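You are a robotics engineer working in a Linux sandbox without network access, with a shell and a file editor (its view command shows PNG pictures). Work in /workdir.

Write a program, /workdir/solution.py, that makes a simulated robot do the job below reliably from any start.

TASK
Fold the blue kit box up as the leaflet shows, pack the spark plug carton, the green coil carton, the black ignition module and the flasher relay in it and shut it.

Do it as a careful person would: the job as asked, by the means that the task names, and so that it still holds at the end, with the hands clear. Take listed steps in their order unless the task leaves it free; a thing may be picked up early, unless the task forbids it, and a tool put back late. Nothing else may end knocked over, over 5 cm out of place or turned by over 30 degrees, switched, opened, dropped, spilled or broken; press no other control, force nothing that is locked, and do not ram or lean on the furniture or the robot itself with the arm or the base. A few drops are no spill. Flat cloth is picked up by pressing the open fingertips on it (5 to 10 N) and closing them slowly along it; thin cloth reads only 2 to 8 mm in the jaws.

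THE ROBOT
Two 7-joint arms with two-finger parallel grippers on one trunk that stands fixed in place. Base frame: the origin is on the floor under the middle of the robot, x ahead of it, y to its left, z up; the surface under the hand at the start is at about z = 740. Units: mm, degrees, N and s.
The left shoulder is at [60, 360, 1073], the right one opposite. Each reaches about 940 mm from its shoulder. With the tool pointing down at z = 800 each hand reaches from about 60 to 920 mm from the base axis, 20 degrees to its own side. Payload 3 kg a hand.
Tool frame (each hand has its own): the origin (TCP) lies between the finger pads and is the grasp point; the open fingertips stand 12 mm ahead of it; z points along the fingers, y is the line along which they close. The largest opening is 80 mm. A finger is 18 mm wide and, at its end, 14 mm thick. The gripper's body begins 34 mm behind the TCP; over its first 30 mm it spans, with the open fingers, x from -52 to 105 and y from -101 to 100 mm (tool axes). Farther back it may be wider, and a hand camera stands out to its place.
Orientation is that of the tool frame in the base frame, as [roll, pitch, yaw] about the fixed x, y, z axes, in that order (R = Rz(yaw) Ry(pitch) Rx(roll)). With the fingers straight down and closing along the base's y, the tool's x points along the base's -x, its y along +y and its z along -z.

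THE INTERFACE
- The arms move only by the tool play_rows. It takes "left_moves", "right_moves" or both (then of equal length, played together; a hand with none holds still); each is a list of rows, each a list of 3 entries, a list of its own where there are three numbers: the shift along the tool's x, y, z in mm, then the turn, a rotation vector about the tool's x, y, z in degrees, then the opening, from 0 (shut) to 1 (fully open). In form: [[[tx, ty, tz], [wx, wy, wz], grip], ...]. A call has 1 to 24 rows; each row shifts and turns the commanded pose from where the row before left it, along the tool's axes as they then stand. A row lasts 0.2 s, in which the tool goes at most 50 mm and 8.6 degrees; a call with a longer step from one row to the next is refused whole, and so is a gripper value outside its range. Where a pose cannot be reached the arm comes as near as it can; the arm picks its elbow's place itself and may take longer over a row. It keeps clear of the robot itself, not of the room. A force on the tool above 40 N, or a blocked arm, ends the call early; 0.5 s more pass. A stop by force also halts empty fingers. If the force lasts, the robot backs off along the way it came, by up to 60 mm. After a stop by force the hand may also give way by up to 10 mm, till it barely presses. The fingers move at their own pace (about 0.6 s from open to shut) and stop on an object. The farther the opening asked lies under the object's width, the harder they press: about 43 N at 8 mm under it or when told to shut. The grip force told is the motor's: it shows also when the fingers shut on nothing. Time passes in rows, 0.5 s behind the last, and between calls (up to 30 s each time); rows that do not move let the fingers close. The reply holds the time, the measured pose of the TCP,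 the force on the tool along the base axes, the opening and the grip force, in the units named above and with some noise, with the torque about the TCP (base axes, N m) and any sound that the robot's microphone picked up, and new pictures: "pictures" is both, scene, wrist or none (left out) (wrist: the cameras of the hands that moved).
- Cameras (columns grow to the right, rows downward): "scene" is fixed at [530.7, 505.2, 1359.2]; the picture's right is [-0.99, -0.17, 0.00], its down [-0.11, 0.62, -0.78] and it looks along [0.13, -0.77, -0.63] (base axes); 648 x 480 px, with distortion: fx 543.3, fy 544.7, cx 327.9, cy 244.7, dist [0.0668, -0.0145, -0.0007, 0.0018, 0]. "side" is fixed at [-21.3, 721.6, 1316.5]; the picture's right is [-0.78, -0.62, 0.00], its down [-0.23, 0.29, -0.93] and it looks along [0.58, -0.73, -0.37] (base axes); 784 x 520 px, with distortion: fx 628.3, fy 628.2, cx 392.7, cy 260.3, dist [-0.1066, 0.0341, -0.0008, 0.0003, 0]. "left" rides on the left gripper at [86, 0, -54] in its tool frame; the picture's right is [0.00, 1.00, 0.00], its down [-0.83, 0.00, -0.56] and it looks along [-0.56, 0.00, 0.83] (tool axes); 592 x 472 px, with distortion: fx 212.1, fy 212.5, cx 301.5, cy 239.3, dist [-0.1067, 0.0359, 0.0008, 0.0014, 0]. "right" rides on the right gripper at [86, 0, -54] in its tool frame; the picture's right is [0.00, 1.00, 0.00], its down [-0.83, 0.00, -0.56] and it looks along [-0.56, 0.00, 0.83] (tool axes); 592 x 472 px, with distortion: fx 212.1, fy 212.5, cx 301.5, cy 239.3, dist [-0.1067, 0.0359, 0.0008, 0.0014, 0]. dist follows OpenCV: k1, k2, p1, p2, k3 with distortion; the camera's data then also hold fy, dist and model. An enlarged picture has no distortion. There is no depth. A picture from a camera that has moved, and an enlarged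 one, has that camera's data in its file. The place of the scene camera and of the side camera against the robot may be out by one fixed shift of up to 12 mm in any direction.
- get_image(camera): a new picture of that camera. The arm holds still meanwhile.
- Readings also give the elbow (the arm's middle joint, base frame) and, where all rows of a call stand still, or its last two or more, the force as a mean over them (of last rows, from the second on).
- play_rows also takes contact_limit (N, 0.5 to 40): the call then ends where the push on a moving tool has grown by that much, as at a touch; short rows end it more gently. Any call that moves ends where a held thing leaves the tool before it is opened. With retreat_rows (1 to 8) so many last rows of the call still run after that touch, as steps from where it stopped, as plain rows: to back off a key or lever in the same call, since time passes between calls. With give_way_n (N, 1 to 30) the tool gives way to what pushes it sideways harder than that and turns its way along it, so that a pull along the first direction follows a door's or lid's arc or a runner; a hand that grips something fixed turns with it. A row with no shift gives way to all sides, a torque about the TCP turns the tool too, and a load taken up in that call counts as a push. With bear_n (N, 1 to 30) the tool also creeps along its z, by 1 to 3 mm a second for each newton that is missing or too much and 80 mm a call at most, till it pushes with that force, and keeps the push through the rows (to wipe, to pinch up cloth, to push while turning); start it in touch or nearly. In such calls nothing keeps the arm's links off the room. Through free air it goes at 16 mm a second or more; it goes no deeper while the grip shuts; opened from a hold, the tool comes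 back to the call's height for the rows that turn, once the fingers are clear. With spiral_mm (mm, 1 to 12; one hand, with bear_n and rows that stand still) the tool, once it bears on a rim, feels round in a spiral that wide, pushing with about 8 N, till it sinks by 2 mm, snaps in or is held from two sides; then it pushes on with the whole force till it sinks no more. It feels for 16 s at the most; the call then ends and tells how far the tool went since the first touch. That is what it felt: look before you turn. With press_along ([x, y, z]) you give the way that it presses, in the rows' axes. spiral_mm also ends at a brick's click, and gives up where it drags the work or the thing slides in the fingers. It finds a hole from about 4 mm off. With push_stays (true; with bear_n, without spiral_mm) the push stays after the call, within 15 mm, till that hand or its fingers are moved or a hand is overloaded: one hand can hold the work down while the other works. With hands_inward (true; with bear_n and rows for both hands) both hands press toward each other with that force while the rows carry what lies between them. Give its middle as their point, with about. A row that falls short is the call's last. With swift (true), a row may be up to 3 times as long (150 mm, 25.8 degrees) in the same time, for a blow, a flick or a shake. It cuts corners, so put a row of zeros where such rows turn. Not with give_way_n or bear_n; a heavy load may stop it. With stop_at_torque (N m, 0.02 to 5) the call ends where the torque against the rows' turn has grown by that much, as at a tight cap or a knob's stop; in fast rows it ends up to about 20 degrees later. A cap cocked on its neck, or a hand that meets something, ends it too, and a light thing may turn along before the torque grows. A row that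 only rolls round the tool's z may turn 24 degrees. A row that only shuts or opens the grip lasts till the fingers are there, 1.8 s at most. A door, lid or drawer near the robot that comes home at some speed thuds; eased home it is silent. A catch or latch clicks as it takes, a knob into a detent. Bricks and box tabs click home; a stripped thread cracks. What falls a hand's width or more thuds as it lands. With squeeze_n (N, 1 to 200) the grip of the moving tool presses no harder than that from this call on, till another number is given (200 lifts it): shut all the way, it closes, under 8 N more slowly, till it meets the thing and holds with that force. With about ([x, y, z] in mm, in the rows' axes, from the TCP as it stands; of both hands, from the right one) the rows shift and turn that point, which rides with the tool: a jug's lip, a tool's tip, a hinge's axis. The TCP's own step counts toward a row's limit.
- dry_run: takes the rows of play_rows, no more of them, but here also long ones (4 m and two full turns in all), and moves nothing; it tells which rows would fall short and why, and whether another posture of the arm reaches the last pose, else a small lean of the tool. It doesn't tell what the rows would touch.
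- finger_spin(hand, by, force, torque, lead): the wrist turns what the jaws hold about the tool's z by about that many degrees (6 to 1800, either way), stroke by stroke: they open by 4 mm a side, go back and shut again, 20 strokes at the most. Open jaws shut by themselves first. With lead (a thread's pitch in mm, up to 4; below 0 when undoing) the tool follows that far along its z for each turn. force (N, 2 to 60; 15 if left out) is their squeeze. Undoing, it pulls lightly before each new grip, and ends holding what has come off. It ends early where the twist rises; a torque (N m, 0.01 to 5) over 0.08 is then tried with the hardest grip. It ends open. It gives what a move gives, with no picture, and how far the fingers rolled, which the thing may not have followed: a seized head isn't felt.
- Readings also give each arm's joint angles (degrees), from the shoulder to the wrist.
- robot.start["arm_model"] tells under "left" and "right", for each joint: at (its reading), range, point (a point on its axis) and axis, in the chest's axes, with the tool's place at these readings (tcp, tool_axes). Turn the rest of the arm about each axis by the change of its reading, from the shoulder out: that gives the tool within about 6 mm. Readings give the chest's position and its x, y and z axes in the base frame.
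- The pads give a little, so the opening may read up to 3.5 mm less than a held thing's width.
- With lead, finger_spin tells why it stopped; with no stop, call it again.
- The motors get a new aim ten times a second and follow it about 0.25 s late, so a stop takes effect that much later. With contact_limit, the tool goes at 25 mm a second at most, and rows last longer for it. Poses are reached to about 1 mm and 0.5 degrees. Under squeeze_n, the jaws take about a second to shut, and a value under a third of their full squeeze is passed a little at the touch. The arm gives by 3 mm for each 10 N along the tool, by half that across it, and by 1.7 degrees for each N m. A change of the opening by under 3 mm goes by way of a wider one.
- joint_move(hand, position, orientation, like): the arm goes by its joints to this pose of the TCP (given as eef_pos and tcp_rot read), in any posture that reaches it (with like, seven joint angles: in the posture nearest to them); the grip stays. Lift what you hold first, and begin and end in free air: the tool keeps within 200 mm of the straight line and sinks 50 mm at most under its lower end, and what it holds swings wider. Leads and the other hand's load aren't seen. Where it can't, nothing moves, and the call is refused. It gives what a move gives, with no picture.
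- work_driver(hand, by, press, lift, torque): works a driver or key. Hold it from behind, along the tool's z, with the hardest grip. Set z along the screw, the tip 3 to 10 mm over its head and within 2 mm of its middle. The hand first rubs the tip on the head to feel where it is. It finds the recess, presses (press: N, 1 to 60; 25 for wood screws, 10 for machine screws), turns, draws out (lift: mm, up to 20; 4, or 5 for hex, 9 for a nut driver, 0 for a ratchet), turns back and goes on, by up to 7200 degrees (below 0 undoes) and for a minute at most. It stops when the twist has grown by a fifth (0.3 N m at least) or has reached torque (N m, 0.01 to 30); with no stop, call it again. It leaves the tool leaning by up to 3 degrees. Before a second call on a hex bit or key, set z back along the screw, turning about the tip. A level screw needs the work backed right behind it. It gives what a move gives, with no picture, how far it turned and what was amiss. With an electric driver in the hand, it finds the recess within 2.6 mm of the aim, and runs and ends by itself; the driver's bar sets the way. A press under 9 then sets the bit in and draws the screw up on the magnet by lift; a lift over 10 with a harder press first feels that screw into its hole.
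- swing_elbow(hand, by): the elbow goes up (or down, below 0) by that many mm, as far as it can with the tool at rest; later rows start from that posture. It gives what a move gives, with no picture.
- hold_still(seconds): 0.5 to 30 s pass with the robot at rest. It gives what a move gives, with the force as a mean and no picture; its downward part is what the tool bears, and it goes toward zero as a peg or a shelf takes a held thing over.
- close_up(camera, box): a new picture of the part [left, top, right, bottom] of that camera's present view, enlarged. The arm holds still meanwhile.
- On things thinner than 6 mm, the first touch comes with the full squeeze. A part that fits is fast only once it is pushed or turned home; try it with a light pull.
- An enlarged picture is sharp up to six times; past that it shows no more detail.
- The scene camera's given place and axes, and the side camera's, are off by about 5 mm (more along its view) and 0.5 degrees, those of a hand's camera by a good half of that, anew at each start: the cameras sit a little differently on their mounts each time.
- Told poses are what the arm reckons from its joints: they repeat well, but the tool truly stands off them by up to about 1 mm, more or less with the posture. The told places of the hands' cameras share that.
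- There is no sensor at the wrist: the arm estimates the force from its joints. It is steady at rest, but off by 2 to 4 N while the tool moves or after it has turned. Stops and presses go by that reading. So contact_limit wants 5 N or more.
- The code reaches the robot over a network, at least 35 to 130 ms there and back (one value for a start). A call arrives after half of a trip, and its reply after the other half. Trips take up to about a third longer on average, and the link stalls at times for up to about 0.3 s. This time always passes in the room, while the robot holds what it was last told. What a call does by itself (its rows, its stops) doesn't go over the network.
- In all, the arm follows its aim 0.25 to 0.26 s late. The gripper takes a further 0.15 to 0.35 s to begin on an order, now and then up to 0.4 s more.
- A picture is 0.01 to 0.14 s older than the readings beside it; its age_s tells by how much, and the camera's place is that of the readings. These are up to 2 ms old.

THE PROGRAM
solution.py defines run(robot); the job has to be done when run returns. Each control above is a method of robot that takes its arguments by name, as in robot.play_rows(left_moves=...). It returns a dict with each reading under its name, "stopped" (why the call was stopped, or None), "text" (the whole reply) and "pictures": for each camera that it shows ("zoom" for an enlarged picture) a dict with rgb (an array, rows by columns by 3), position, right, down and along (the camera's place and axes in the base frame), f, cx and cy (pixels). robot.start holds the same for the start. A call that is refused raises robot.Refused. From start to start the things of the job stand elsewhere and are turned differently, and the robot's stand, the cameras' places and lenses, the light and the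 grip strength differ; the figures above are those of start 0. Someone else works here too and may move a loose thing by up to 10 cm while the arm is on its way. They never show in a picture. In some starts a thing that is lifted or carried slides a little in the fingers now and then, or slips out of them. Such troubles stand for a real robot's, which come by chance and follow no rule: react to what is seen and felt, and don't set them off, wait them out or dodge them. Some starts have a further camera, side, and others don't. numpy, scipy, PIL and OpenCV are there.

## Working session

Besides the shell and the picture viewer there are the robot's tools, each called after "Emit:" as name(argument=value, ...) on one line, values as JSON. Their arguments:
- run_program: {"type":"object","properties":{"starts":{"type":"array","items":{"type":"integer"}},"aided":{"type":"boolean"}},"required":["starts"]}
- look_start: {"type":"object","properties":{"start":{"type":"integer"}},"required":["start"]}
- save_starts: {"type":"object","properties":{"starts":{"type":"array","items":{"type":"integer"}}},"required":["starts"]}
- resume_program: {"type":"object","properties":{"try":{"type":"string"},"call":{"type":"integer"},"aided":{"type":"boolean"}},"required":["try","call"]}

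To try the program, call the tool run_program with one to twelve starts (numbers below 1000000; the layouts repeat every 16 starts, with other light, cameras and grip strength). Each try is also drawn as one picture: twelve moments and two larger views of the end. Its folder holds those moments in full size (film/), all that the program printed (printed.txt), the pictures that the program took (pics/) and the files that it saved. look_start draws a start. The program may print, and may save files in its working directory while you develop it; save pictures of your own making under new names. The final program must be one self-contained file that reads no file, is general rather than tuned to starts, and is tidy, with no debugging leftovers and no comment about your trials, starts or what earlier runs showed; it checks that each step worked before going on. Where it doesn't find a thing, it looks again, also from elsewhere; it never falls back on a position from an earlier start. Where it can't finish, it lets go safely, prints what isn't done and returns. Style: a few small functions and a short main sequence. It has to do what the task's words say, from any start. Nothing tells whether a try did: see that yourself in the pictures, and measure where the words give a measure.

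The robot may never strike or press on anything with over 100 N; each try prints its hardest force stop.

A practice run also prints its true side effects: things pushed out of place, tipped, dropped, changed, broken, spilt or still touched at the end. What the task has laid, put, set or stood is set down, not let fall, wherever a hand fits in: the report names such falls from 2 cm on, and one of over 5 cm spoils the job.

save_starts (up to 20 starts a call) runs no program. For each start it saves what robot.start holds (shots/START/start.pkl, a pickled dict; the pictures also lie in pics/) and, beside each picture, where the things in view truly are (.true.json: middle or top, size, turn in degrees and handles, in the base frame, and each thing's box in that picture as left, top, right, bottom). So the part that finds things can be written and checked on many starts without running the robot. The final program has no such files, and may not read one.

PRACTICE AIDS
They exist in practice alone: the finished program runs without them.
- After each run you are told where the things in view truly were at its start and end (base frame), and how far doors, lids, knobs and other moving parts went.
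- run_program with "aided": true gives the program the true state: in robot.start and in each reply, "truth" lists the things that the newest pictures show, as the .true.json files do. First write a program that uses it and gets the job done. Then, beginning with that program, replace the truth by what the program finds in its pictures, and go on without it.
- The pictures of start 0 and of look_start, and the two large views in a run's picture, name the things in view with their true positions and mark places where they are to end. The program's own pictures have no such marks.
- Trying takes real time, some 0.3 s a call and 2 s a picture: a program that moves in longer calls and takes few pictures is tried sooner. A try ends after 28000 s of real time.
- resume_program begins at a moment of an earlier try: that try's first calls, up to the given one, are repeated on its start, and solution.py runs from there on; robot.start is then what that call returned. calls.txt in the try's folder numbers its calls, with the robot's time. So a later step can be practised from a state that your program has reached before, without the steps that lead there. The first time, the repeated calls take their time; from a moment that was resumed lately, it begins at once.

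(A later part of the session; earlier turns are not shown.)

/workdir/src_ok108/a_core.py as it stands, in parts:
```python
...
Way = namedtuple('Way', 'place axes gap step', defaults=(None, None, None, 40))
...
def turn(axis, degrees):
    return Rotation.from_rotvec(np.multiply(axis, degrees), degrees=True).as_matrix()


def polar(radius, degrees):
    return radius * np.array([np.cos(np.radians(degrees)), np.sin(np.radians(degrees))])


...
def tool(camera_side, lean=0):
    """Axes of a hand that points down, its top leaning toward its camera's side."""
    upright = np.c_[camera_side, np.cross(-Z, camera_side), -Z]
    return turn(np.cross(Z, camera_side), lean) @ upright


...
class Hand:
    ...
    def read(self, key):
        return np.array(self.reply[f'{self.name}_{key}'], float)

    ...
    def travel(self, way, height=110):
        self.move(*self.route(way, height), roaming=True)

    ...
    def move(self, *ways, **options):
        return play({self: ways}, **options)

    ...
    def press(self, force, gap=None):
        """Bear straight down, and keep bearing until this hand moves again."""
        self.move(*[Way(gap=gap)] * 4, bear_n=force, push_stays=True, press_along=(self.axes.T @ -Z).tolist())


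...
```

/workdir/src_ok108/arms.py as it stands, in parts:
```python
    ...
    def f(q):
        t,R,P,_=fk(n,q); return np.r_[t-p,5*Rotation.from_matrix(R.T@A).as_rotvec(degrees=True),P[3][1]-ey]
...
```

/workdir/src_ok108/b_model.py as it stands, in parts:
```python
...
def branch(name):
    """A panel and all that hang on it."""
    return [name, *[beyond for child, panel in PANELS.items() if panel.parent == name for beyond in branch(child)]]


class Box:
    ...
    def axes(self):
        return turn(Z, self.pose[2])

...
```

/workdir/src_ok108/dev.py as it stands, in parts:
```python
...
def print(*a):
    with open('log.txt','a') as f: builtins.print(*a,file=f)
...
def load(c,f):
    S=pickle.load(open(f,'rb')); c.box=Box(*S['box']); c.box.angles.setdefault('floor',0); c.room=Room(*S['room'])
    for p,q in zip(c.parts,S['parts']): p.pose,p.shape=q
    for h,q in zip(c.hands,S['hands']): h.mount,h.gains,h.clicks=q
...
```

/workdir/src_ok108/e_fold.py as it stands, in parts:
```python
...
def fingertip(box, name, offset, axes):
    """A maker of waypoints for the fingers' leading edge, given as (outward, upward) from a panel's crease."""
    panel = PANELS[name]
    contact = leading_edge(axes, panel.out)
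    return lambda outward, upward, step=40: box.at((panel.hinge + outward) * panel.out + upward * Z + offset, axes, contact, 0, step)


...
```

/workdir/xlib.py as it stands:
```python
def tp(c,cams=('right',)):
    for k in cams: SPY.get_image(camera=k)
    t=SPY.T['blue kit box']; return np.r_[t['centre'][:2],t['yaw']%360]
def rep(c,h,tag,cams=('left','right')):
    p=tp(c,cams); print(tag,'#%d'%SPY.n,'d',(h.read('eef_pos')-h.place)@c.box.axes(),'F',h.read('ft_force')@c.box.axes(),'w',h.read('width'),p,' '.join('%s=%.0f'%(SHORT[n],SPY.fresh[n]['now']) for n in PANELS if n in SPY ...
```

```bash
cd /workdir && cat src/d_handle.py
```

```text
# ---------------------------------------------------------------- keeping track

class Cell:
    """The two hands and all that is known of the table."""

    def __init__(self, robot):
        self.robot = robot
        self.left, self.right = self.hands = Hand(robot, 'left'), Hand(robot, 'right')
        self.box, self.parts, self.room = Box(WORK_POSE), kit_parts(), None

    def loose(self):
        return [part for part in self.parts if part.pose is None or not self.box.holds(part.rim(part.pose), -6)]


def astray(box, view):
    """Does much of the box's supposed outline lie on bare table, or much blue round about it?"""
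    rims, cover = box.rims(view.eye), view.silhouette(*box.panels(view.eye))
    bare = (view.sample(view.maps['wood'], rims) > 0.5) & (view.edge_distance(rims) < -5)
    ring = cv2.dilate(cover, np.ones((25, 25))) - cv2.dilate(cover, np.ones((19, 19)))
    return bare.mean() > 0.07 or cv2.mean(view.maps['card'], ring)[0] > 0.18


def track(box, views, *creases):
    """Bring the box's pose and the named creases up to date.

    If that fails and there are views from both sides, search for the box, and at last doubt every crease.
    """
    known, fallbacks = box.angles, [(True, creases), (True, [*PANELS][1:])] if len(views) > 1 else []
    for search, names in [(False, creases), *fallbacks]:
        seen = Box(box.pose, dict(known))
        if search:
            search_box(seen, views)
        fit_box(seen, views, (8, 4, 1.5) if search else (4, 1.5))
        scan_creases(seen, views, names)
        fit_box(seen, views, (2, 1))
        if not any(astray(seen, view) for view in views):
            box.pose = seen.pose
            return known.update({name: seen.angles[name] for name in names})
    raise Trouble('the box does not look as expected')


def look(box, hand, lookout, *creases):
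    way = box.at(*lookout, gap=JAW)
    hand.travel(way, 90)
    hand.move(way)
    track(box, [View(hand)], *creases)


def withdraw(cell, lookouts=LOOKOUTS[0]):
    """Raise both hands to where their cameras see the whole table."""
    play({hand: hand.route(Way(np.array([*place, TABLE + 260]), tool(-X, 8), JAW), 110)
          for hand, place in zip(cell.hands, lookouts)}, roaming=True)


def survey(cell):
    """Find the box and the loose parts; from other places too if need be."""
    views, missing = [], (loose := set(cell.loose()))
    for lookouts in LOOKOUTS:
        withdraw(cell, lookouts)
        views += [View(hand) for hand in cell.hands]
        with suppress(Trouble):
            cell.room = cell.room or find_room(views)
            track(cell.box, views[-2:])
            missing = loose - find_parts(cell, views, loose)
            if not missing:
                return None if lookouts is LOOKOUTS[0] else withdraw(cell)
    raise Trouble('cannot make out the ' + (' or the '.join(part.name for part in missing) or 'box'))


# ---------------------------------------------------------------- handling the parts

def hand_blocks(gap):
    """Opposite corners, in tool axes, of the blocks that make up a hand."""
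    blocks = [((-26, -104, -130), (26, 104, -34)), ((-53, -20, -88), (-26, 20, -44)), ((78, -18, -88), (112, 18, -48)),
              ((26, -8, -105), (80, 8, -70)), ((-50, -50, -260), (50, 50, -130))]
    for sign, (half, thick, start, end) in product((1, -1), ((14, 26, -34, -6), (9, 14, -6, TIP))):
        blocks.append(((-half, sign * gap / 2, start), (half, sign * (gap / 2 + thick), end)))
    return np.sort(blocks, axis=1)


def other_rims(cell, part):
    return np.concatenate([other.rim(other.pose) for other in cell.parts if other is not part])


def is_free(cell, way, part):
    """Is there room at this waypoint for a hand that is after the given part?"""
    room, blocks = cell.room, hand_blocks(way.gap)
    x, y, z = (np.array([corner for block in blocks for corner in product(*block.T)]) @ way.axes.T + way.place).T
    at_easel = (x > room.easel + 0.25 * (z - TABLE) - 5) & (y > room.easel_from) & (y < room.easel_to)
    if at_easel.any() or y.min() < room.wall + 7 or z.min() < TABLE + 3:
        return False
    rims = cell.box.rims(way.place)
    points = np.concatenate([rims[rims[:, 2] > TABLE + 8] - 3 * Z, other_rims(cell, part)])
    points = ((points - way.place) @ way.axes)[:, None]
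    return not ((points > blocks[:, 0] - 3) & (points < blocks[:, 1] + 3)).all(2).any()


def hand_for(cell, y):
    return cell.left if y > DIVIDE else cell.right


def first_possible(cell, hand, part, choices, suits=bool):
    """Of (cost, waypoint) pairs, the cheapest waypoint that is free, suits and is in reach."""
    ways = (way for _, way in sorted(choices, key=lambda choice: choice[0]))
    return next((way for way in ways if is_free(cell, way, part) and suits(way) and hand.reaches(way)), None)


def plan_grasp(cell, hand, part, pose, square):
    """A square grasp is upright and straight across the part's width, as the box's walls demand."""
    length, width, height, symmetry = part.shape
    place = np.r_[pose[:2], TABLE + max(22, height - 11)]
    leans, skews = ([0], [0]) if square else ((0, -10, 10, -20, 20, -30), (0, -15, 15, -30, 30))
    choices = []
    for lean, skew, heading in product(leans, skews, range(0, 360, symmetry if square else min(symmetry, 90))):
        span = width if heading % symmetry == 0 else length
        axes = tool(np.r_[polar(1, pose[2] + heading + skew), 0], lean)
        cost = abs(lean) + 1.5 * abs(skew) + span - width + hand.strain(axes) / 10
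        choices += [(cost - margin, Way(place, axes, span + margin + abs(skew) / 3)) for margin in (24, 12)]
    return first_possible(cell, hand, part, [choice for choice in choices if choice[1].gap <= JAW])


def pick(cell, hand, part, square):
    """Look at the part from close above until it stays where it was seen, then grip it."""
    settled = False
    for _ in range(5):
        grasp = plan_grasp(cell, hand, part, part.pose, square)
        if grasp is None:
            raise Trouble(f'no room to grip the {part.name}')
        hand.travel(grasp, 120)
        if settled:
            break
        before = part.pose
        if not find_parts(cell, [View(hand)], [part]):
            raise Trouble(f'the {part.name} is not where it was')
        settled = np.linalg.norm((part.pose - before)[:2]) < 12
    hand.move(Way(grasp.place + 30 * Z, step=20))
    if hand.move(grasp._replace(step=4), contact_limit=8):
        raise Trouble(f'the fingers met something beside the {part.name}')
    hand.grip(0, squeeze=35)
    if not part.shape[1] - 5 < hand.read('width') < (part.shape[1] + 7 if square else grasp.gap - 3):
        hand.grip(grasp.gap)
        raise Trouble(f'the {part.name} is not properly in the jaws')
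    hand.laden = True


def held_at(hand, part, x, y, heading, floor=0):
    """The waypoint, with the camera's side turned to that heading, at which a part that has just been gripped rests at x, y."""
    spin = turn(Z, heading - 180 - hand.roll(hand.axes))
    place = spin @ (hand.place - [*part.pose[:2], 0]) + [x, y, floor]
    return Way(place, spin @ hand.axes, min(JAW, hand.read('width') + 7))


def carried_pose(hand, part, way):
    """Where a part that has just been gripped will be when the hand is at the waypoint."""
    place = way.axes @ hand.axes.T @ ([*part.pose[:2], 0] - hand.place) + way.place
    return np.r_[place[:2], part.pose[2] + hand.roll(way.axes) - hand.roll(hand.axes)]


def clearance(cell, part, way):
    """How high the part has to be lifted to pass over what lies on its way."""
    points = np.concatenate([cell.box.rims(way.place), other_rims(cell, part)])
    distances = cdist(points[:, :2], np.linspace(part.pose[:2], way.place[:2], 30)).min(1)
    under_hand = 45 * (distances > 60) * (way.axes[2, 2] < -0.99)
    return np.max((points[:, 2] - under_hand)[distances < 140], initial=TABLE) - TABLE + 14


def put(cell, hand, part, way):
    """Carry the gripped part to the waypoint, lower it until it rests and let go."""
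    if way is None:
        raise Trouble(f'no room to set the {part.name} down')
    lift, pose = clearance(cell, part, way), carried_pose(hand, part, way)
    hand.move(Way(hand.place + lift * Z, step=15))
    hand.travel(way._replace(gap=0), hand.place[2] - TABLE)
    hand.move(Way(way.place + min(lift, 60) * Z, step=25))
    hand.move(Way(way.place + 8 * Z, step=5), Way(way.place - Z, step=2.5), contact_limit=6)
    hand.grip(way.gap)
    hand.laden, part.pose = False, pose
    hand.rise(110)


def work_zone(box):
    """A map, 1 mm to the cell, of where the card and the hands will sweep the table."""
    goal, front = Box(WORK_POSE), -130 if box.angles['front wall'] > 70 else -190
    areas = [goal.point(np.c_[trapezium(half, start, half, end), [0] * 4])
             for half, start, end in ((175, front, 378), (35, front - 72, 0), (253, 225, 290))]
    for share in np.linspace(0, 2, 41):
        areas.append(Box(on_the_way(box, min(share, 1), max(share - 1, 0)), box.angles).rims(2 * TABLE * Z))
    zone = np.zeros((1400, 1100), np.uint8)
    for area in areas:
        cv2.fillConvexPoly(zone, cv2.convexHull(np.int32(area[:, :2] + (0, 900))), 1)
    return cv2.dilate(zone, np.ones((19, 19)))


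def in_zone(zone, points):
    return map_coordinates(zone, (points[:, 1] + 900, points[:, 0]), order=0).any()


def parking_place(cell, hand, part):
    """The nearest waypoint that leaves the gripped part out of the way, with room for a square grasp.

    The last resort is a place on the flat blank, from where the other hand takes the part.
    """
    def can_grasp_again(way):
        return plan_grasp(cell, hand, part, carried_pose(hand, part, way) + (8, -8, 0), square=True)
    zone, others, choices = cv2.dilate(work_zone(cell.box), np.ones((17, 17))), other_rims(cell, part)[:, :2], []
    for x, y, heading in product(range(530, 800, 15), range(-640, 260, 10), range(60, 301, 15)):
        if zone[y + 900, x] or hand is not hand_for(cell, y) or np.hypot(x - 60, y - 360 * hand.side) > 755:
            continue
        way = held_at(hand, part, x, y, heading)
        rim = part.rim(carried_pose(hand, part, way))
        spacing = min(50, cdist(rim[:, :2], others).min())
        if spacing > 20 and not in_zone(zone, rim) and cell.room.on_table(rim, 12).all():
            effort = np.linalg.norm(way.place - hand.place) + hand.strain(way.axes) / 3
            choices.append((effort + 100 * (heading % 90 > 0) - 20 * spacing, way))
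    if max(cell.box.angles.values()) < 10:
        choices.append((np.inf, held_at(hand, part, 570, DIVIDE - 15 * hand.side, 180)))
    return first_possible(cell, hand, part, choices, can_grasp_again)


def packing_place(cell, hand, part):
    """The waypoint that leaves the gripped part in the box, as near its own slot as there is room."""
    box, others, choices = cell.box, other_rims(cell, part)[:, :2], []
    for dx, dy, spin in product(range(-120, 121, 6), range(-90, 91, 6), (0, 90, 180, 270)):
        x, y, _ = box.point((part.slot[0] + dx, part.slot[1] + dy, 0))
        if box.holds(np.array([[x, y, 0]]), 18):
            way = held_at(hand, part, x, y, box.pose[2] + part.slot[2] + spin, CARD)
            rim = part.rim(carried_pose(hand, part, way))
            if box.holds(rim, 6) and cdist([*rim[:, :2], (x, y)], others).min() > 6:
                choices.append((np.hypot(dx, dy) + spin % 180 / 3 + hand.strain(way.axes) / 100, way))
    return first_possible(cell, hand, part, choices)


def drag(hand, way, shift, force):
    """Press on something flat and slide it over the table."""
    hand.travel(way, 70)
    hand.move(Way(way.place + 18 * Z), Way(way.place + 3 * Z, step=8))
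    hand.press(force)
    hand.move(Way(hand.place + np.r_[shift, 0], step=8), bear_n=force, press_along=(hand.axes.T @ -Z).tolist())
    hand.rise(70)


def pull_out(cell, hand, part):
    """Slide a part that no grasp can reach toward the robot and away from the wall."""
    top, choices = part.rim(part.pose).mean(0), []
    for heading, lean in product(range(0, 360, 15), range(0, 41, 10)):
        axes = turn(np.cross(top, Z) / np.hypot(*top[:2]), lean) @ tool(np.r_[polar(1, heading), 0])
        choices.append((lean + hand.strain(axes) / 10, Way(top - axes @ leading_edge(axes, Z), axes, 0)))
    way = first_possible(cell, hand, part, choices)
    if way is None:
        raise Trouble(f'cannot get at the {part.name}')
    drag(hand, way, np.clip((740 - top[0], cell.room.wall + 150 - top[1]), (-50, 0), (0, 50)), 5)


def can_grasp(cell, part, square=False):
    return plan_grasp(cell, hand_for(cell, part.pose[1]), part, part.pose, square) is not None


def relocate(cell, part, packing=False):
    """Bring a part one move nearer to being parked, or packed; a neighbour that hems it in goes first."""
    if not can_grasp(cell, part):
        close = [other for other in cell.loose() if cdist(other.rim(other.pose), part.rim(part.pose)).min() < 45]
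        part, packing = next((other for other in close if can_grasp(cell, other)), part), False
    hand = hand_for(cell, part.pose[1])
    if packing and can_grasp(cell, part, square=True):
        pick(cell, hand, part, square=True)
        put(cell, hand, part, packing_place(cell, hand, part))
    elif can_grasp(cell, part):
        pick(cell, hand, part, square=False)
        put(cell, hand, part, parking_place(cell, hand, part))
    else:
        pull_out(cell, hand, part)
    survey(cell)


def clear_table(cell):
    """Move the loose parts out of the way of the folding."""
    for _ in range(8):
        zone = work_zone(cell.box)
        parts = [part for part in cell.loose() if in_zone(zone, part.rim(part.pose))]
        if not parts:
            return
        relocate(cell, max(parts, key=lambda part: (can_grasp(cell, part), part.shape[2])))
    raise Trouble('parts still lie in the way')


# ---------------------------------------------------------------- placing the box

def on_the_way(box, slid, turned):
    """The box's pose once these shares of the shift and of the turn to the work pose are made; it swerves round the easel."""
    degrees = wrap(WORK_POSE[2] - box.pose[2])
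    middle = box.point(MIDDLE) + slid * misplacement(box) - abs(degrees) / 5 * np.sin(np.pi * turned) * X
    yaw = box.pose[2] + turned * degrees
    return np.r_[(middle - turn(Z, yaw) @ MIDDLE)[:2], yaw]


def misplacement(box):
    return Box(WORK_POSE).point(MIDDLE) - box.point(MIDDLE)


def slide_blank(cell):
    """Slide the flat blank to where both hands reach it."""
    box = cell.box
    for _ in range(6):
        clear_table(cell)
        shift = misplacement(box)[:2]
        if np.linalg.norm(shift) < 25:
            return
        drag(cell.right, Way(box.point(MIDDLE) + (TIP + CARD) * Z, tool(-X), JAW), DRAG_GAIN * shift, 7)
        box.pose[:2] += shift
        survey(cell)
    raise Trouble('the blank will not slide into place')


def square_up(cell):
    """Take the box by an upright side and bring it to the work pose."""
    box, hand = cell.box, cell.right
    for _ in range(4):
        clear_table(cell)
        degrees = wrap(WORK_POSE[2] - box.pose[2])
        if abs(degrees) < 5 and np.linalg.norm(misplacement(box)) < 18:
            return
        end = max(SIDES, key=lambda end: box.angles[f'{end} side'])
        outward, upward = polar(40, box.angles[f'{end} side'])
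        point, axes = (SIDES[end] * (86 + outward), 0, upward), tool(Y if degrees > 0 else -Y)
        ways = [Box(on_the_way(box, share, share)).at(point, axes, 0 * Z, step=10) for share in np.linspace(0, 1, 13)]
        hand.travel(ways[0]._replace(gap=30), 90)
        hand.move(ways[0])
        hand.grip(0)
        hand.move(*ways, swing=4)
        hand.grip(30)
        box.pose = np.array(WORK_POSE, float)
        survey(cell)
    raise Trouble('the box will not turn into place')


def calibrate(cell):
    """Learn how each camera sits on its hand from three views of the flat blank."""
    for hand in cell.hands:
        views = []
        for camera_side, y, height in ((Y, 90, 110), (X, 40, 190), (-Y, -30, 110)):
            hand.travel(Box(WORK_POSE).at((0, y, height), tool(camera_side)))
            views.append(View(hand))
        withdraw(cell)
        fit_mount(hand, cell.box, views)
        if any(astray(cell.box, view) for view in views):
            hand.mount = np.zeros(6)
            raise Trouble('the views of the blank do not agree')
```

```bash
cd /workdir && cat src/dev.py src/arms.py xlib.py; cat ed.py; cat lf
```

```text
# ======== dev harness
import pickle, builtins, os, time, traceback
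np.set_printoptions(precision=1,suppress=True,linewidth=250)
def print(*a):
    with open('log.txt','a') as f: builtins.print(*a,file=f)
SHORT={n:''.join(w[0] for w in n.split()).upper() if ' ' in n else n for n in PANELS}; SHORT.update({'far wing':'FWG','near wing':'NWG'})
class Spy:
    def __init__(s,r): s.r=r; s.start={'arm_model':AM,**r.start}; s.Refused=r.Refused; s.T={}; s.fresh={}; s.n=0; s.t=r.start['t']; s.pics=[]; s.verbose=False; s.note(r.start)
    def note(s,r):
        tr=r.get('truth') or []
        if isinstance(tr,dict): tr=tr.get('things',tr)
        for t in tr:
            n=t['name'].replace('blue kit box ','').replace('right ','near ').replace('left ','far ').replace('lid ','').replace('black ','').replace('green ',''); s.T[n]=s.fresh[n]=t
    def __getattr__(s,k):
        def call(**kw):
            s.n+=1
            try: r=getattr(s.r,k)(**kw)
            except s.Refused as e: print('    REFUSED #%d'%s.n,k,str(e)[:200]); raise
            if k=='get_image': s.note(r); s.pics.append((s.n,kw['camera'],r['pictures'][kw['camera']]))
            elif k!='dry_run':
                s.t=r['t']; s.fresh={}
                ex=[l[:150] for l in r['text'].split('\n') if not l.startswith(('t:','left_','right_','chest','left joints','right joints','stops so'))]
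                hs=[h for h in ('left','right') if h+'_moves' in kw]
                F=max([np.linalg.norm(r[h+'_ft_force']) for h in hs]+[0])
                if r['stopped'] and 'contact_limit' not in kw or [e for e in ex if 'push stays' not in e and 'bear' not in e and 'as was asked' not in e] or (F>13 and 'bear_n' not in kw) or s.verbose: print('    #%d t=%.0f'%(s.n,s.t),r['stopped'] and r['stopped'][:50],ex[:3],*['%s %s F%s w%.1f'%(h[0],np.array(r[h+'_eef_pos']),np.array(r[h+'_ft_force']),r[h+'_width']) for h in hs])
                g=gap_between(r['left_joint angles'],r['right_joint angles']); door=r['right_elbow'][1]+412
                with open('arms.txt','a') as f: builtins.print(s.n,'%.0f %s'%g,'door %.0f'%door,k[0],*[np.int32(r[h+k]) for h in ('left_','right_') for k in ('eef_pos','elbow','joint angles')],file=f)
                if g[0]<15 or door<15: print('    CLOSE #%d %.0f %s door %.0f'%(s.n,*g,door))
            return r
        return call
def spy(name,after):
    f=globals()[name]
    def g(*a,**k):
        try: r=f(*a,**k)
        except Trouble: after(None,*a,**k); raise
        after(r,*a,**k); return r
    globals()[name]=g
def dump(kind,views,**k):
    pickle.dump(dict(kind=kind,pics=[(v.hand.name,v.picture,v.hand.mount,v.hand.gains) for v in views],T=dict(SPY.T),fresh=set(SPY.fresh),room=CELL.room and tuple(CELL.room),**k),open('d%04d_%s.pkl'%(SPY.n,kind),'wb'))
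_track=track
def track(box,views,*creases):
    dump('box',views,pose=box.pose,angles=dict(box.angles),creases=creases)
    try: _track(box,views,*creases)
    finally:
        t=SPY.fresh.get('blue kit box'); e=t and np.r_[box.pose[:2]-t['centre'][:2],wrap(box.pose[2]-t['yaw'])]
        print('  #%d t=%.0f box'%(SPY.n,SPY.t),''.join(v.hand.name[0] for v in views),box.pose,'err',e,' '.join('%s=%.0f%s'%(SHORT[n],a,'/%.0f'%SPY.fresh[n]['now'] if n in SPY.fresh else '') for n,a in box.angles.items() if abs(a)>3 or n in SPY.fresh and abs(SPY.fresh[n]['now'])>3))
_fp=find_parts
def find_parts(c,views,wanted):
    dump('parts',views,parts=[(p.pose,p.shape) for p in c.parts],wanted=[p.name for p in wanted])
    F=_fp(c,views,wanted); o=['NOT:'+p.name.split()[0] for p in wanted if p not in F and len(views)>1]
    for p in F:
        t=SPY.fresh.get(p.name); o.append('%s%s%s%s'%(p.name.split()[0],np.int32(p.pose),'*'*p.shapes.index(p.shape),'e'+str(np.int32(np.round(np.r_[p.pose[:2]-t['centre'][:2],wrap(p.pose[2]-t['yaw'],p.shape[3])]))) if t else ''))
    print('  #%d parts'%SPY.n,' '.join(' '.join(o).split()).replace('[ ','[')); return F
spy('fit_mount',lambda r,h,b,v:(dump('mount',v,pose=b.pose),print('  mount',h.name,np.round(h.mount,2).tolist(),b.pose,SPY.T.get('blue kit box',{}).get('centre'),SPY.T.get('blue kit box',{}).get('yaw'))))
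spy('pick',lambda r,c,h,p,square:print('  #%d pick'%SPY.n,p.name,h.name,h.place,'roll %.0f lean %.0f'%(h.roll(h.axes),-np.degrees(np.arcsin(h.axes[2,0]))),'w',h.read('width')))
spy('put',lambda r,c,h,p,w:print('  #%d put'%SPY.n,p.name,w and w.place))
spy('find_room',lambda r,v:print('  room',r and np.array(r)))
def state(c): return dict(box=(c.box.pose,c.box.angles),parts=[(p.pose,p.shape) for p in c.parts],room=c.room and tuple(c.room),hands=[(h.mount,h.gains,h.clicks) for h in c.hands])
def load(c,f):
    S=pickle.load(open(f,'rb')); c.box=Box(*S['box']); c.box.angles.setdefault('floor',0); c.room=Room(*S['room'])
    for p,q in zip(c.parts,S['parts']): p.pose,p.shape=q
    for h,q in zip(c.hands,S['hands']): h.mount,h.gains,h.clicks=q
_ud=Hand.undrift
def ud(h):
    e=h.place-h.read('eef_pos'); _ud(h)
    if abs(e).max()>2: print('    drift #%d'%SPY.n,h.name[0],e)
Hand.undrift=ud
_lg=let_go
def let_go(c):
    import sys
    print('  TROUBLE #%d'%SPY.n,str(sys.exc_info()[1])[:150],[(f.name,f.lineno) for f in traceback.extract_tb(sys.exc_info()[2])][1:5]); _lg(c)
def run(robot):
    global SPY,CELL
    SPY=Spy(robot); SPY.Refused=robot.Refused; CELL=c=Cell(SPY); t0=time.time()
    try:
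        if RESUME: load(c,RESUME)
        for i,step in list(enumerate(STEPS.values()))[FIRST:LAST]:
            print('STEP',i,step.__name__,'#%d t=%.0f real %.0f'%(SPY.n,SPY.t,time.time()-t0)); pickle.dump(state(c),open('state%d.pkl'%i,'wb'))
            SPY.verbose=i in VERBOSE
            def once(c):
                try: step(c)
                except Trouble as e: raise RuntimeError(e)
            attempt(c,step if NTRIES>1 else once)
        print('END #%d t=%.0f real %.0f'%(SPY.n,SPY.t,time.time()-t0)); pickle.dump(state(c),open('state%d.pkl'%(i+1),'wb'))
        withdraw(c)
    except Exception as e: print('#%d'%SPY.n,''.join(traceback.format_exception(e.__context__ or e))[-500:]); SPY.get_image(camera='scene')

import pickle
AM=pickle.load(open('/workdir/shots/9/start.pkl','rb'))['arm_model']
def fk(n,q):
    M=AM[n]; R=np.eye(3); t=np.array([0,0,1073.]); P=[]; A=[]
    for a,q0,p,ax in zip(q,M['at'],M['point'],M['axis']):
        p=np.array(p); P.append(R@p+t); A.append(R@ax); Q=turn(ax,a-q0); t=t+R@(p-Q@p); R=R@Q
    return R@M['tcp']+t,R@np.array(M['tool_axes']).T,P,A
def caps(n,q):
    t,R,P,A=fk(n,q); W=P[4]; x,y,z=R.T; A=np.array(A)*(-1 if n=='left' else 1)
    C={'upper':(P[1],P[2],60),'elbow':(P[3]-55*A[3],P[3]+55*A[3],57),'fore':(W-384*A[4],W-200*A[4],57),'plate':(W-220*A[4]+55*A[5],W+90*A[5],40),'l6':(W-5*A[5],W+50*A[5],50),'l6b':(W,t-207*z,47),
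       'col':(t-250*z,t-130*z,45),'knob':(t-125*z-60*x,t-125*z,28),'hand':(t-68*z-75*y,t-68*z+75*y,30),'cam':(t-68*z+95*x,t-90*z+30*x,20),'fing':(t,t-30*z,14)}
    return np.repeat([*C],12),np.concatenate([np.linspace(a,b,12) for a,b,r in C.values()]),np.repeat([c[2] for c in C.values()],12)
def gap_between(ql,qr):
    (nl,pl,rl),(nr,pr,rr)=caps('left',ql),caps('right',qr); D=cdist(pl,pr)-rl[:,None]-rr; i,j=np.unravel_index(D.argmin(),D.shape)
    return D.min(),nl[i]+'/'+nr[j]
def ik(n,p,A,ey,q):
    def f(q):
        t,R,P,_=fk(n,q); return np.r_[t-p,5*Rotation.from_matrix(R.T@A).as_rotvec(degrees=True),P[3][1]-ey]
    return least_squares(f,q).x
def tp(c,cams=('right',)):
    for k in cams: SPY.get_image(camera=k)
    t=SPY.T['blue kit box']; return np.r_[t['centre'][:2],t['yaw']%360]
def rep(c,h,tag,cams=('left','right')):
    p=tp(c,cams); print(tag,'#%d'%SPY.n,'d',(h.read('eef_pos')-h.place)@c.box.axes(),'F',h.read('ft_force')@c.box.axes(),'w',h.read('width'),p,' '.join('%s=%.0f'%(SHORT[n],SPY.fresh[n]['now']) for n in PANELS if n in SPY.fresh and abs(SPY.fresh[n]['now'])>3))
def sub(f,a,b):
    f=F(f); s=open(f).read(); assert s.count(a)==1,(f,a,s.count(a)); open(f,'w').write(s.replace(a,b))
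def between(f,a,z,b):
    f=F(f); s=open(f).read(); i=s.index(a); j=s.index(z,i) if z else len(s); open(f,'w').write(s[:i]+b+s[j:])
def F(f):
    import glob
    return glob.glob('/workdir/src/%s_*.py'%f)[0] if len(f)==1 else '/workdir/src/'+f
#!/bin/bash
# lf RUNDIR FROM_REGEX NLINES [width]
grep -vE 'drift| parts |CLOSE #[0-9]+ 1[0-9]' /workdir/runs/$1/log.txt | awk "/$2/,0" | head -$3 | sed -E "s/ +/ /g; s/\[ /[/g; s/ (NS|FS|NFE|FFE|FW|WT|IW)=(8[5-9]|9[0-6])(\/(8[5-9]|9[0-6]))?\b//g; s/stopped in row [0-9]+ \([a-z ]*\): the force on the to[a-z]* //; s/the force on the tool passed its limit at//; s/\(the readings are from after the stop\)//; s/; the commanded pose is now the me[a-z ]*//" | cut -c1-${4:-190}
```

```bash
cd /workdir && ./lf 108_start153 'STEP 4' 60 220; sed -n 305,345p runs/108_start153/calls.txt | cut -c1-200
```

```text
STEP 4 fold_front #285 t=453 real 535
 #298 t=468 box lr [589.7 -113.7 181.2] err [-1.3 -0.7 0.2] NBE=-22/-22 FBE=-22/-22
 #312 t=488 box l [591.3 -113.8 180. ] err [-0.7 -0.8 0. ] NBE=-22/-22 FBE=-22
 #325 t=512 box l [591.5 -112.3 180. ] err [-1.5 1.7 -0. ] IW=5/-1 NBE=-22/-22 FBE=-22
 #338 t=537 box l [592.8 -113. 179.8] err [-1.2 1. -0.2] IW=8/-0 NBE=-22/-21 FBE=-22
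 TROUBLE #338 the front wall does not stand [('fold_front', 1093), ('fold_until', 1020)]
 #354 t=558 box lr [592.7 -114.1 180.5] err [-0.3 -0.1 0.5] IW=8/-0 NBE=-22/-21 FBE=-22/-22
 #368 t=579 box l [593.1 -111.9 179.7] err [-0.9 2.1 -0.3] IW=10/-0 NBE=-22/-21 FBE=-22
 #381 t=603 box l [593.8 -113.4 179.5] err [-1.2 0.6 -0.5] IW=10/-1 NBE=-22/-21 FBE=-22
 #394 t=629 box l [594.6 -115.3 179.4] err [-0.4 -0.3 -0.6] IW=5/-1 NBE=-22/-21 FBE=-22
 TROUBLE #394 the front wall does not stand [('fold_front', 1093), ('fold_until', 1020)]
 #409 t=647 box lr [594.4 -114.8 180.3] err [-0.6 0.2 0.3] IW=5/-1 NBE=-22/-21 FBE=-22/-22
 #425 t=668 box l [594.7 -114.6 179.3] err [-0.3 0.4 -0.7] IW=8/-1 NBE=-22/-21 FBE=-22
 #429 t=677 None [] l [610.3 72.6 754.2] F[0.1 12.1 5.8] w0.0
 #438 t=692 box l [595.6 -113.9 179.1] err [-1.4 2.1 -0.9] IW=10/-1 NBE=-22/-21 FBE=-22
 #452 t=718 box l [596.4 -116.5 179. ] err [-0.6 -0.5 -0. ] IW=5/-1 NBE=-22/-21 FBE=-22
 TROUBLE #452 the front wall does not stand [('fold_front', 1093), ('fold_until', 1020)]
 #468 t=739 box lr [595.8 -116. 179.9] err [-0.2 0. -0.1] IW=5/-1 NBE=-22/-21 FBE=-22/-22
 #483 t=760 box l [596.2 -115.6 179. ] err [-0.8 0.4 0. ] IW=8/-1 NBE=-22/-21 FBE=-22
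 #487 t=770 None [] l [612.1 71.6 753.8] F[-2.9 11.7 5.5] w0.0
 #496 t=785 box l [597.1 -115.2 178.9] err [-0.9 1.8 -0.1] IW=10/-1 NBE=-22/-21 FBE=-22
 #509 t=809 box l [597.8 -117.9 178.6] err [-1.2 -0.9 -0.4] IW=6/-1 NBE=-22/-21 FBE=-22
 TROUBLE #509 the front wall does not stand [('fold_front', 1093), ('fold_until', 1020)]
 #525 t=828 box lr [597.4 -117.5 179.5] err [-0.6 -0.5 0.5] IW=6/-1 NBE=-22/-21 FBE=-22/-22
 #540 t=849 box l [598.4 -117.1 178.6] err [-0.6 -0.1 -0.4] IW=8/-1 NBE=-22/-21 FBE=-22
 #553 t=875 box l [599.3 -116.4 178.4] err [-0.7 1.6 -0.6] IW=10/-0 NBE=-22/-21 FBE=-22
 #567 t=899 box l [599.5 -117. 178.1] err [-1.5 1. -0.9] FW=16/18 IW=10/0 NBE=-22/-21 FBE=-22
 #593 t=946 None ['heard: click, click'] l [621. -49.7 759.5] F[-5.2 1.3 20.9] w10.1
 #612 t=970 box l [600.4 -121.4 178. ] err [-0.6 -2.4 -0. ] IW=38/88 NBE=-22/-21 FBE=-22
STEP 5 fold_back_ears #612 t=970 real 1096
 #622 t=982 box lr [603.2 -119.1 178.1] err [2.2 -0.1 0.1] NBE=-22/-21 FBE=-22/-22
 #632 t=995 box l [600.2 -121.1 178. ] err [-0.8 -2.1 -0. ] NBE=-22 FBE=-22/-22
 #641 t=1007 box r [602. -120.4 177.9] err [1. -0.4 -0.1] NBE=-21/-21 FBE=-22/-22
 #648 t=1032 box r [602.4 -120.4 177.7] err [0.4 -0.4 -0.3] NBE=89/91 FBE=-22/-22
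 #651 t=1035 box r [602.5 -120.5 177.6] err [0.5 -0.5 -0.4] NBE=89/91 FBE=-22/-22
 #658 t=1060 box r [603. -121.8 177.5] err [1. -1.8 -0.5] NBE=89/91 FBE=91/90
STEP 6 fold_wings_and_flap #658 t=1060 real 1217
 #672 t=1075 box lr [602.8 -119.5 178.3] err [1.8 0.5 0.3] NBE=89/91 FBE=91/90
 #686 t=1097 box r [603.2 -120.8 178.2] err [1.2 0.2 -0.8] NBE=89/91 FBE=91/90
 #697 t=1131 box r [604. -121.3 178.6] err [1. -0.3 -0.4] NBE=89/91 NWG=93/92 FBE=91/90
 #700 t=1134 box r [604. -121.4 178.6] err [1. -0.4 -0.4] NBE=89/91 NWG=93/92 FBE=91/90
 #711 t=1168 box r [604.7 -121.7 178.3] err [1.7 -0.7 -0.7] NBE=89/91 NWG=93/92 FBE=91/90 FWG=92/91
 #714 t=1170 box r [604.8 -121.4 178.3] err [1.8 -0.4 -0.7] NBE=89/91 NWG=93/92 FBE=91/90 FWG=92/91
 #718 t=1178 None [] r [555.3 -440. 753.8] F[-0.1 -12.6 4.6] w0.0
 #729 t=1197 box r [605.4 -120.6 178.1] err [1.4 -0.6 0.1] flap=49/49 NBE=89/91 NWG=93/92 FBE=91/90 FWG=92/91
STEP 7 fold_back_wall #729 t=1197 real 1413
 #738 t=1208 box lr [604.7 -121.3 178.2] err [1.7 -1.3 0.2] flap=49/49 NBE=89/91 NWG=93/92 FBE=91/90 FWG=92/91
 #748 t=1221 box l [602.1 -120.9 178. ] err [-0.9 -0.9 -0. ] flap=49/49 NBE=89/91 NWG=93 FBE=91/90 FWG=92
 #764 t=1263 box r [605.3 -122.3 178.1] err [1.3 -0.3 0.1] BW=34 flap=45/44 NBE=89/91 NWG=93 FBE=91/90 FWG=92
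STEP 8 pack #764 t=1263 real 1508
 #776 t=1277 box lr [605.8 -124.2 177.9] err [1.8 -2.2 -0.1] BW=34/34 flap=45/44 NBE=89/91 NWG=93/92 FBE=91/90 FWG=92/91
 #788 pick spark plug carton right [699.4 -594. 762. ] roll -98 lean 20 w 23.5
 #796 put spark plug carton [710. -560. 762.]
 #806 t=1314 box lr [606.2 -118.6 175.9] err [2.2 -2.6 -0.1] BW=34/30 flap=45/45 NBE=89/91 NWG=93/92 FBE=91/90 FWG=92/91
 #818 pick spark plug carton right [712.5 -559. 762. ] roll -90 lean -0 w 23.5
 #828 put spark plug carton [595. -161.9 763.5]
 #835 t=1352 box lr [606.5 -118.8 175.9] err [2.5 -2.8 -0.1] BW=34/30 flap=45/45 NBE=89/91 NWG=93/92 FBE=91/90 FWG=92/91
 #846 pick ignition module left [672.2 181.6 762. ] roll 52 lean 0 w 37.4
 #856 put ignition module [604.8 -100.6 763.5]
 #861 t=1385 box lr [606.3 -118.1 176. ] err [2.3 -2.1 -0. ] BW=34/30 flap=45/45 NBE=89/91 NWG=93/92 FBE=91/90 FWG=92/91
305 480.5 s play_rows
306 482.4 s play_rows
307 483.6 s joint_move
308 484.7 s joint_move
309 485.8 s joint_move
310 486.8 s play_rows
311 487.6 s play_rows
312 487.8 s get_image
313 490.9 s play_rows
314 492.0 s joint_move
315 493.1 s joint_move
316 496.6 s play_rows
317 502.0 s play_rows
318 504.1 s play_rows
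319 506.6 s play_rows
320 508.3 s play_rows
321 509.4 s joint_move
322 510.6 s joint_move
323 511.6 s joint_move
324 512.4 s play_rows
325 512.5 s get_image
326 516.1 s play_rows
327 517.3 s joint_move
328 518.5 s joint_move
329 521.9 s play_rows
330 527.3 s play_rows
331 529.3 s play_rows
332 531.2 s play_rows
333 532.9 s play_rows
334 534.0 s joint_move
335 535.1 s joint_move
336 536.2 s joint_move
337 537.0 s play_rows
338 537.1 s get_image
339 540.8 s play_rows
340 543.4 s play_rows
341 545.3 s joint_move
342 546.3 s joint_move
343 547.3 s joint_move
344 549.2 s joint_move
345 550.4 s joint_move
```

```bash
cd /workdir && cat > x3.py <<'E'
def exp(c):
    load(c,'/workdir/runs/108_start153/state4.pkl'); box,hand=c.box,c.left; L=108.5
    g=globals(); P=print; g['print']=lambda *a:0
    box.pose=np.array([591.3,-113.8,180.]); R={}
    V={'cur':(tool(-Y,-12),tool(-Y,8)),'-12':(tool(-Y,-12),)*2,'yaw':(turn(Z,25)@tool(-Y,-12),)*2,'X-20':(tool(X,-20),)*2}
    for k in range(4):
      for v,ov in product(V,(6,4,8)):
        low,tip=[fingertip(box,'front wall',-12*X,a) for a in V[v]]; r=R.setdefault((v,ov),[])
        hand.travel(low(L+7,62),75)
        try:
            hand.move(low(L+7,20),low(L+6,4,8),low(L+6,-1.5,2),low(L-ov,-1.5,2.5),Way(),squeeze_n=200); F=hand.read('ft_force')
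            hand.move(*[tip(*polar(L-ov,a),4) for a in range(4,21,4)])
            tp(c,('left',)); a=sum(SPY.T[n]['now'] for n in ('front wall','wall top','inner wall'))
            r.append('%s%.0f:%.0f,%.0f>%.0f'%('' if a>12 else 'X',a,F[1],F[2],hand.read('ft_force')[1]))
            hand.move(tip(L+7,36,12))
        except Trouble as e:
            r.append('STOP'); hand.move(tip(L+7,12,12))
            with suppress(Trouble): c.right.press(25)
        box.pose=tp(c,('left',))
      P(k,box.pose,[SPY.T[n]['now'] for n in branch('front wall')])
    for k,r in R.items(): P(k,*r)
E
./mx x3.py
```

```text
(no output)
```

Emit:
resume_program(try="108_start153", call=312, aided=true)

```text
start 153: the program ran to its end; ended at 930 s after 299 calls; force stops 1, the hardest at 40 N; side effects: kit box is still touched; kit box lid is still touched; picture: runs/110_start153/film.png
truly, at the start (base frame, mm): blue kit box middle [667.0, -218.0, 741.0], turned -6.0 degrees; spark plug carton middle [727.0, -511.0, 752.0], turned -112.0 degrees; blue kit box inside top [667.0, -217.0, 742.0], turned -6.0 degrees; green coil carton middle [570.0, -546.0, 762.0], turned -95.0 degrees; black ignition module middle [673.0, 182.0, 751.0], turned -128.0 degrees; flasher relay middle [547.0, 131.0, 760.0], turned -85.0 degrees; blue kit box left lid wing middle [584.0, -8.0, 741.0], turned to 0.0 degrees (shut 90.0, open 0.0); blue kit box left front ear middle [546.0, -308.0, 741.0], turned to -0.0 degrees (shut 90.0, open 0.0); blue kit box left back ear middle [566.0, -108.0, 741.0], turned to 0.0 degrees (shut 90.0, open 0.0); blue kit box inner wall middle [652.0, -375.0, 741.0], turned to -0.0 degrees (shut 90.0, open 0.0); blue kit box wall top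 middle [654.0, -347.0, 741.0], turned to -0.0 degrees (shut 90.0, open 0.0); blue kit box lid flap middle [695.0, 71.0, 741.0], turned to 0.0 degrees (shut 90.0, open 0.0); blue kit box lid middle [686.0, -22.0, 741.0], turned to 0.0 degrees (shut 90.0, open 0.0); blue kit box front wall middle [657.0, -319.0, 741.0], turned to -0.0 degrees (shut 90.0, open 0.0); blue kit box back wall middle [677.0, -118.0, 741.0], turned to -0.0 degrees (shut 90.0, open 0.0); blue kit box left side middle [555.0, -207.0, 741.0], turned to -0.0 degrees (shut 90.0, open 0.0)
truly, at the end (base frame, mm): blue kit box middle [601.0, -119.0, 741.0], turned 178.0 degrees; spark plug carton middle [697.0, -594.0, 752.0], turned -113.0 degrees; blue kit box inside top [601.0, -121.0, 742.0], turned 178.0 degrees; green coil carton middle [570.0, -546.0, 762.0], turned -95.0 degrees; black ignition module middle [673.0, 182.0, 751.0], turned -128.0 degrees; flasher relay middle [545.0, 190.0, 760.0], turned -47.0 degrees; blue kit box right back ear middle [501.0, -213.0, 767.0], turned to -21.2 degrees (shut 90.0, open 0.0); blue kit box back wall middle [597.0, -220.0, 741.0], turned to 0.1 degrees (shut 90.0, open 0.0); blue kit box inner wall middle [608.0, 37.0, 745.0], turned to 0.2 degrees (shut 90.0, open 0.0); blue kit box wall top middle [607.0, 10.0, 741.0], turned to 7.3 degrees (shut 90.0, open 0.0); blue kit box lid middle [593.0, -317.0, 741.0], turned to 0.0 degrees (shut 90.0, open 0.0); blue kit box right lid wing middle [490.0, -316.0, 741.0], turned to 0.5 degrees (shut 90.0, open 0.0); blue kit box front wall middle [605.0, -19.0, 741.0], turned to 0.0 degrees (shut 90.0, open 0.0); blue kit box right side middle [515.0, -116.0, 767.0], turned to 89.8 degrees (shut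 90.0, open 0.0); blue kit box left front ear middle [661.0, -48.0, 766.0], turned to 87.6 degrees (shut 90.0, open 0.0); blue kit box left back ear middle [693.0, -221.0, 767.0], turned to -22.0 degrees (shut 90.0, open 0.0)
truly, parts that move: blue kit box left lid wing turns from 90 (shut) to 0 (open) degrees: 0 at the start, 0 to 0 on the way, 0 at the end; blue kit box left front ear turns from 90 (shut) to 0 (open) degrees: -0 at the start, -0 to 87.8 on the way, 87.6 at the end; blue kit box left back ear turns from 90 (shut) to 0 (open) degrees: 0 at the start, -22.3 to 0 on the way, -22 at the end; blue kit box inner wall turns from 90 (shut) to 0 (open) degrees: -0 at the start, -0.9 to 14.7 on the way, 0.2 at the end; blue kit box wall top turns from 90 (shut) to 0 (open) degrees: -0 at the start, -0.4 to 21.7 on the way, 7.3 at the end; blue kit box lid flap turns from 90 (shut) to 0 (open) degrees: 0 at the start, 0 to 0 on the way, 0 at the end; blue kit box lid turns from 90 (shut) to 0 (open) degrees: 0 at the start, 0 to 0 on the way, 0 at the end; blue kit box front wall turns from 90 (shut) to 0 (open) degrees: -0 at the start, -0.1 to 12.3 on the way, 0 at the end
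```

```bash
cd /workdir && cat runs/110_start153/log.txt
```

```text
0 [ 595. -116.  180.] [-0.0, 2.6, -0.1]
1 [ 597. -117.  179.] [-0.0, 4.8, 0.0]
2 [ 600. -118.  178.] [0.0, 5.7, 0.1]
3 [ 601. -119.  178.] [0.0, 7.3, 0.2]
('cur', 6) 32:12,6>3 33:12,7>2 STOP 32:13,6>0
('cur', 4) X-0:8,4>-0 31:9,5>2 28:9,4>2 30:9,6>2
('cur', 8) 35:14,4>4 36:14,6>3 36:15,6>2 35:14,6>2
('-12', 6) 32:9,5>5 36:12,6>4 36:12,4>2 36:11,5>2
('-12', 4) X-0:8,5>4 32:8,4>2 33:7,3>2 X5:9,5>1
('-12', 8) 34:14,6>6 38:15,7>4 38:14,5>4 40:16,6>3
('yaw', 6) 32:9,6>5 34:8,4>3 37:11,3>2 38:12,6>2
('yaw', 4) 30:5,5>4 33:7,3>1 35:8,6>3 36:10,6>0
('yaw', 8) 36:14,7>5 38:13,3>5 39:12,4>4 41:15,10>4
('X-20', 6) 33:10,4>3 34:7,5>5 36:9,4>3 38:10,6>3
('X-20', 4) 30:6,5>0 30:4,2>2 33:7,4>1 33:5,3>-0
('X-20', 8) 34:9,4>4 36:12,5>2 37:10,4>3 39:9,4>2
```

```bash
cd /workdir && cat > x4.py <<'E'
def exp(c):
    load(c,'/workdir/runs/108_start153/state4.pkl'); box,hand=c.box,c.left
    rep(c,hand,'at',('left','scene'))
    print(hand.place, hand.read('ft_force'))
    SPY.close_up(camera='scene',box=[200,200,440,380])
E
./mx x4.py
```

```text
(no output)
```

Emit:
resume_program(try="108_start153", call=317, aided=true)

```text
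start 153: the program ran to its end; ended at 502 s after 3 calls; force stops 0; side effects: kit box is still touched; kit box lid is still touched; picture: runs/111_start153/film.png
truly, at the start (base frame, mm): blue kit box middle [667.0, -218.0, 741.0], turned -6.0 degrees; spark plug carton middle [727.0, -511.0, 752.0], turned -112.0 degrees; blue kit box inside top [667.0, -217.0, 742.0], turned -6.0 degrees; green coil carton middle [570.0, -546.0, 762.0], turned -95.0 degrees; black ignition module middle [673.0, 182.0, 751.0], turned -128.0 degrees; flasher relay middle [547.0, 131.0, 760.0], turned -85.0 degrees; blue kit box left lid wing middle [584.0, -8.0, 741.0], turned to 0.0 degrees (shut 90.0, open 0.0); blue kit box left front ear middle [546.0, -308.0, 741.0], turned to -0.0 degrees (shut 90.0, open 0.0); blue kit box left back ear middle [566.0, -108.0, 741.0], turned to 0.0 degrees (shut 90.0, open 0.0); blue kit box inner wall middle [652.0, -375.0, 741.0], turned to -0.0 degrees (shut 90.0, open 0.0); blue kit box wall top middle [654.0, -347.0, 741.0], turned to -0.0 degrees (shut 90.0, open 0.0); blue kit box lid flap middle [695.0, 71.0, 741.0], turned to 0.0 degrees (shut 90.0, open 0.0); blue kit box lid middle [686.0, -22.0, 741.0], turned to 0.0 degrees (shut 90.0, open 0.0); blue kit box front wall middle [657.0, -319.0, 741.0], turned to -0.0 degrees (shut 90.0, open 0.0); blue kit box back wall middle [677.0, -118.0, 741.0], turned to -0.0 degrees (shut 90.0, open 0.0); blue kit box left side middle [555.0, -207.0, 741.0], turned to -0.0 degrees (shut 90.0, open 0.0)
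truly, at the end (base frame, mm): blue kit box middle [593.0, -114.0, 741.0], turned -180.0 degrees; spark plug carton middle [697.0, -594.0, 752.0], turned -113.0 degrees; green coil carton middle [570.0, -546.0, 762.0], turned -95.0 degrees; black ignition module middle [673.0, 182.0, 751.0], turned -128.0 degrees; flasher relay middle [545.0, 190.0, 760.0], turned -47.0 degrees; blue kit box right back ear middle [497.0, -213.0, 767.0], turned to -21.5 degrees (shut 90.0, open 0.0); blue kit box back wall middle [593.0, -215.0, 741.0], turned to 0.1 degrees (shut 90.0, open 0.0); blue kit box inner wall middle [592.0, 43.0, 741.0], turned to -0.9 degrees (shut 90.0, open 0.0); blue kit box wall top middle [592.0, 15.0, 742.0], turned to -0.1 degrees (shut 90.0, open 0.0); blue kit box lid middle [594.0, -312.0, 741.0], turned to -0.0 degrees (shut 90.0, open 0.0); blue kit box right lid wing middle [491.0, -316.0, 741.0], turned to 0.4 degrees (shut 90.0, open 0.0); blue kit box front wall middle [593.0, -13.0, 741.0], turned to 0.5 degrees (shut 90.0, open 0.0); blue kit box left front ear middle [649.0, -41.0, 766.0], turned to 87.8 degrees (shut 90.0, open 0.0); blue kit box right side middle [507.0, -114.0, 767.0], turned to 90.1 degrees (shut 90.0, open 0.0); blue kit box right front ear middle [536.0, -42.0, 767.0], turned to 89.0 degrees (shut 90.0, open 0.0); blue kit box left back ear middle [689.0, -212.0, 767.0], turned to -22.3 degrees (shut 90.0, open 0.0)
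truly, parts that move: blue kit box left lid wing turns from 90 (shut) to 0 (open) degrees: 0 at the start, 0 to 0 on the way, 0 at the end; blue kit box left front ear turns from 90 (shut) to 0 (open) degrees: -0 at the start, -0 to 87.8 on the way, 87.8 at the end; blue kit box left back ear turns from 90 (shut) to 0 (open) degrees: 0 at the start, -22.3 to 0 on the way, -22.3 at the end; blue kit box inner wall turns from 90 (shut) to 0 (open) degrees: -0 at the start, -0.9 to 0.4 on the way, -0.9 at the end; blue kit box wall top turns from 90 (shut) to 0 (open) degrees: -0 at the start, -0.3 to -0 on the way, -0.1 at the end; blue kit box lid flap turns from 90 (shut) to 0 (open) degrees: 0 at the start, 0 to 0 on the way, 0 at the end; blue kit box lid turns from 90 (shut) to 0 (open) degrees: 0 at the start, 0 to 0 on the way, -0 at the end; blue kit box front wall turns from 90 (shut) to 0 (open) degrees: -0 at the start, -0 to 0.5 on the way, 0.5 at the end
```

```bash
cd /workdir && cat runs/111_start153/log.txt; ls runs/111_start153/pics
```

```text
at #2 d [0. 0. 0.] F [ 0.2 -0.4 -0.8] w 0.0 [ 593. -114.  180.] NS=90 NFE=89 NBE=-22 FFE=88 FBE=-22
[603.   43.  825.3] [-0.2  0.4 -0.8]
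Traceback (most recent call last):
  File "solution.py", line 1396, in run
    try: exp(c)
         ~~~^^^
  File "solution.py", line 1392, in exp
    SPY.close_up(camera='scene',box=[200,200,440,380])
    ~~~~~~~~~~~~^^^^^^^^^^^^^^^^^^^^^^^^^^^^^^^^^^^^^^
  File "solution.py", line 1317, in call
    s.t=r['t']; s.fresh={}
        ~^^^^^
KeyError: 't'

364_left.json
364_left.png
365_scene.json
365_scene.png
366_zoom.json
366_zoom.png
```

```bash
cd /workdir && cat > x3.py <<'E'
def exp(c):
    load(c,'/workdir/runs/108_start153/state4.pkl'); box,hand=c.box,c.left; L=108.5
    g=globals(); P=print; g['print']=lambda *a:0
    box.pose=np.array([591.3,-113.8,180.]); R={}; rng=np.random.default_rng(1)
    V={'cur':(tool(-Y,-12),tool(-Y,8)),'yaw':[turn(Z,25)@tool(-Y,l) for l in (-12,8)],'X-20':(tool(X,-20),)*2}
    for k in range(22):
      for v in V:
        ov=rng.uniform(3,9); dz=rng.uniform(-.8,.8); E=turn(rng.uniform(-.6,.6,3),1)
        def pert(f):
            def h(*a):
                w=f(*a); return w._replace(place=w.place+dz*Z,axes=w.axes@E)
            return h
        low,tip=[pert(fingertip(box,'front wall',(-12 if k%2 else 12)*X,a)) for a in V[v]]; r=R.setdefault(v,[])
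        hand.travel(low(L+7,30),30)
        try:
            hand.move(low(L+7,20),low(L+6,4,8),low(L+6,-1.5,2),low(L-ov,-1.5,2.5),Way(),squeeze_n=200); F=hand.read('ft_force')
            hand.move(*[tip(*polar(L-ov,a),4) for a in range(4,13,4)])
            tp(c,('left',)); a=sum(SPY.T[n]['now'] for n in ('front wall','wall top','inner wall'))
            r.append((round(ov,1),'%s:%.0f,%.0f'%('' if a>10 else 'X',F[1],F[2])))
            hand.move(tip(L+7,22,12))
        except Trouble as e:
            r.append((round(ov,1),'STOP')); hand.move(tip(L+7,12,12))
            with suppress(Trouble): c.right.press(25)
        box.pose=tp(c,('left',))
      if k%7==0: P(k,box.pose,[SPY.T[n]['now'] for n in branch('front wall')])
    for k,r in R.items(): P(k,*['%s%s'%x for x in sorted(r)])
E
./mx x3.py
```

```text
(no output)
```

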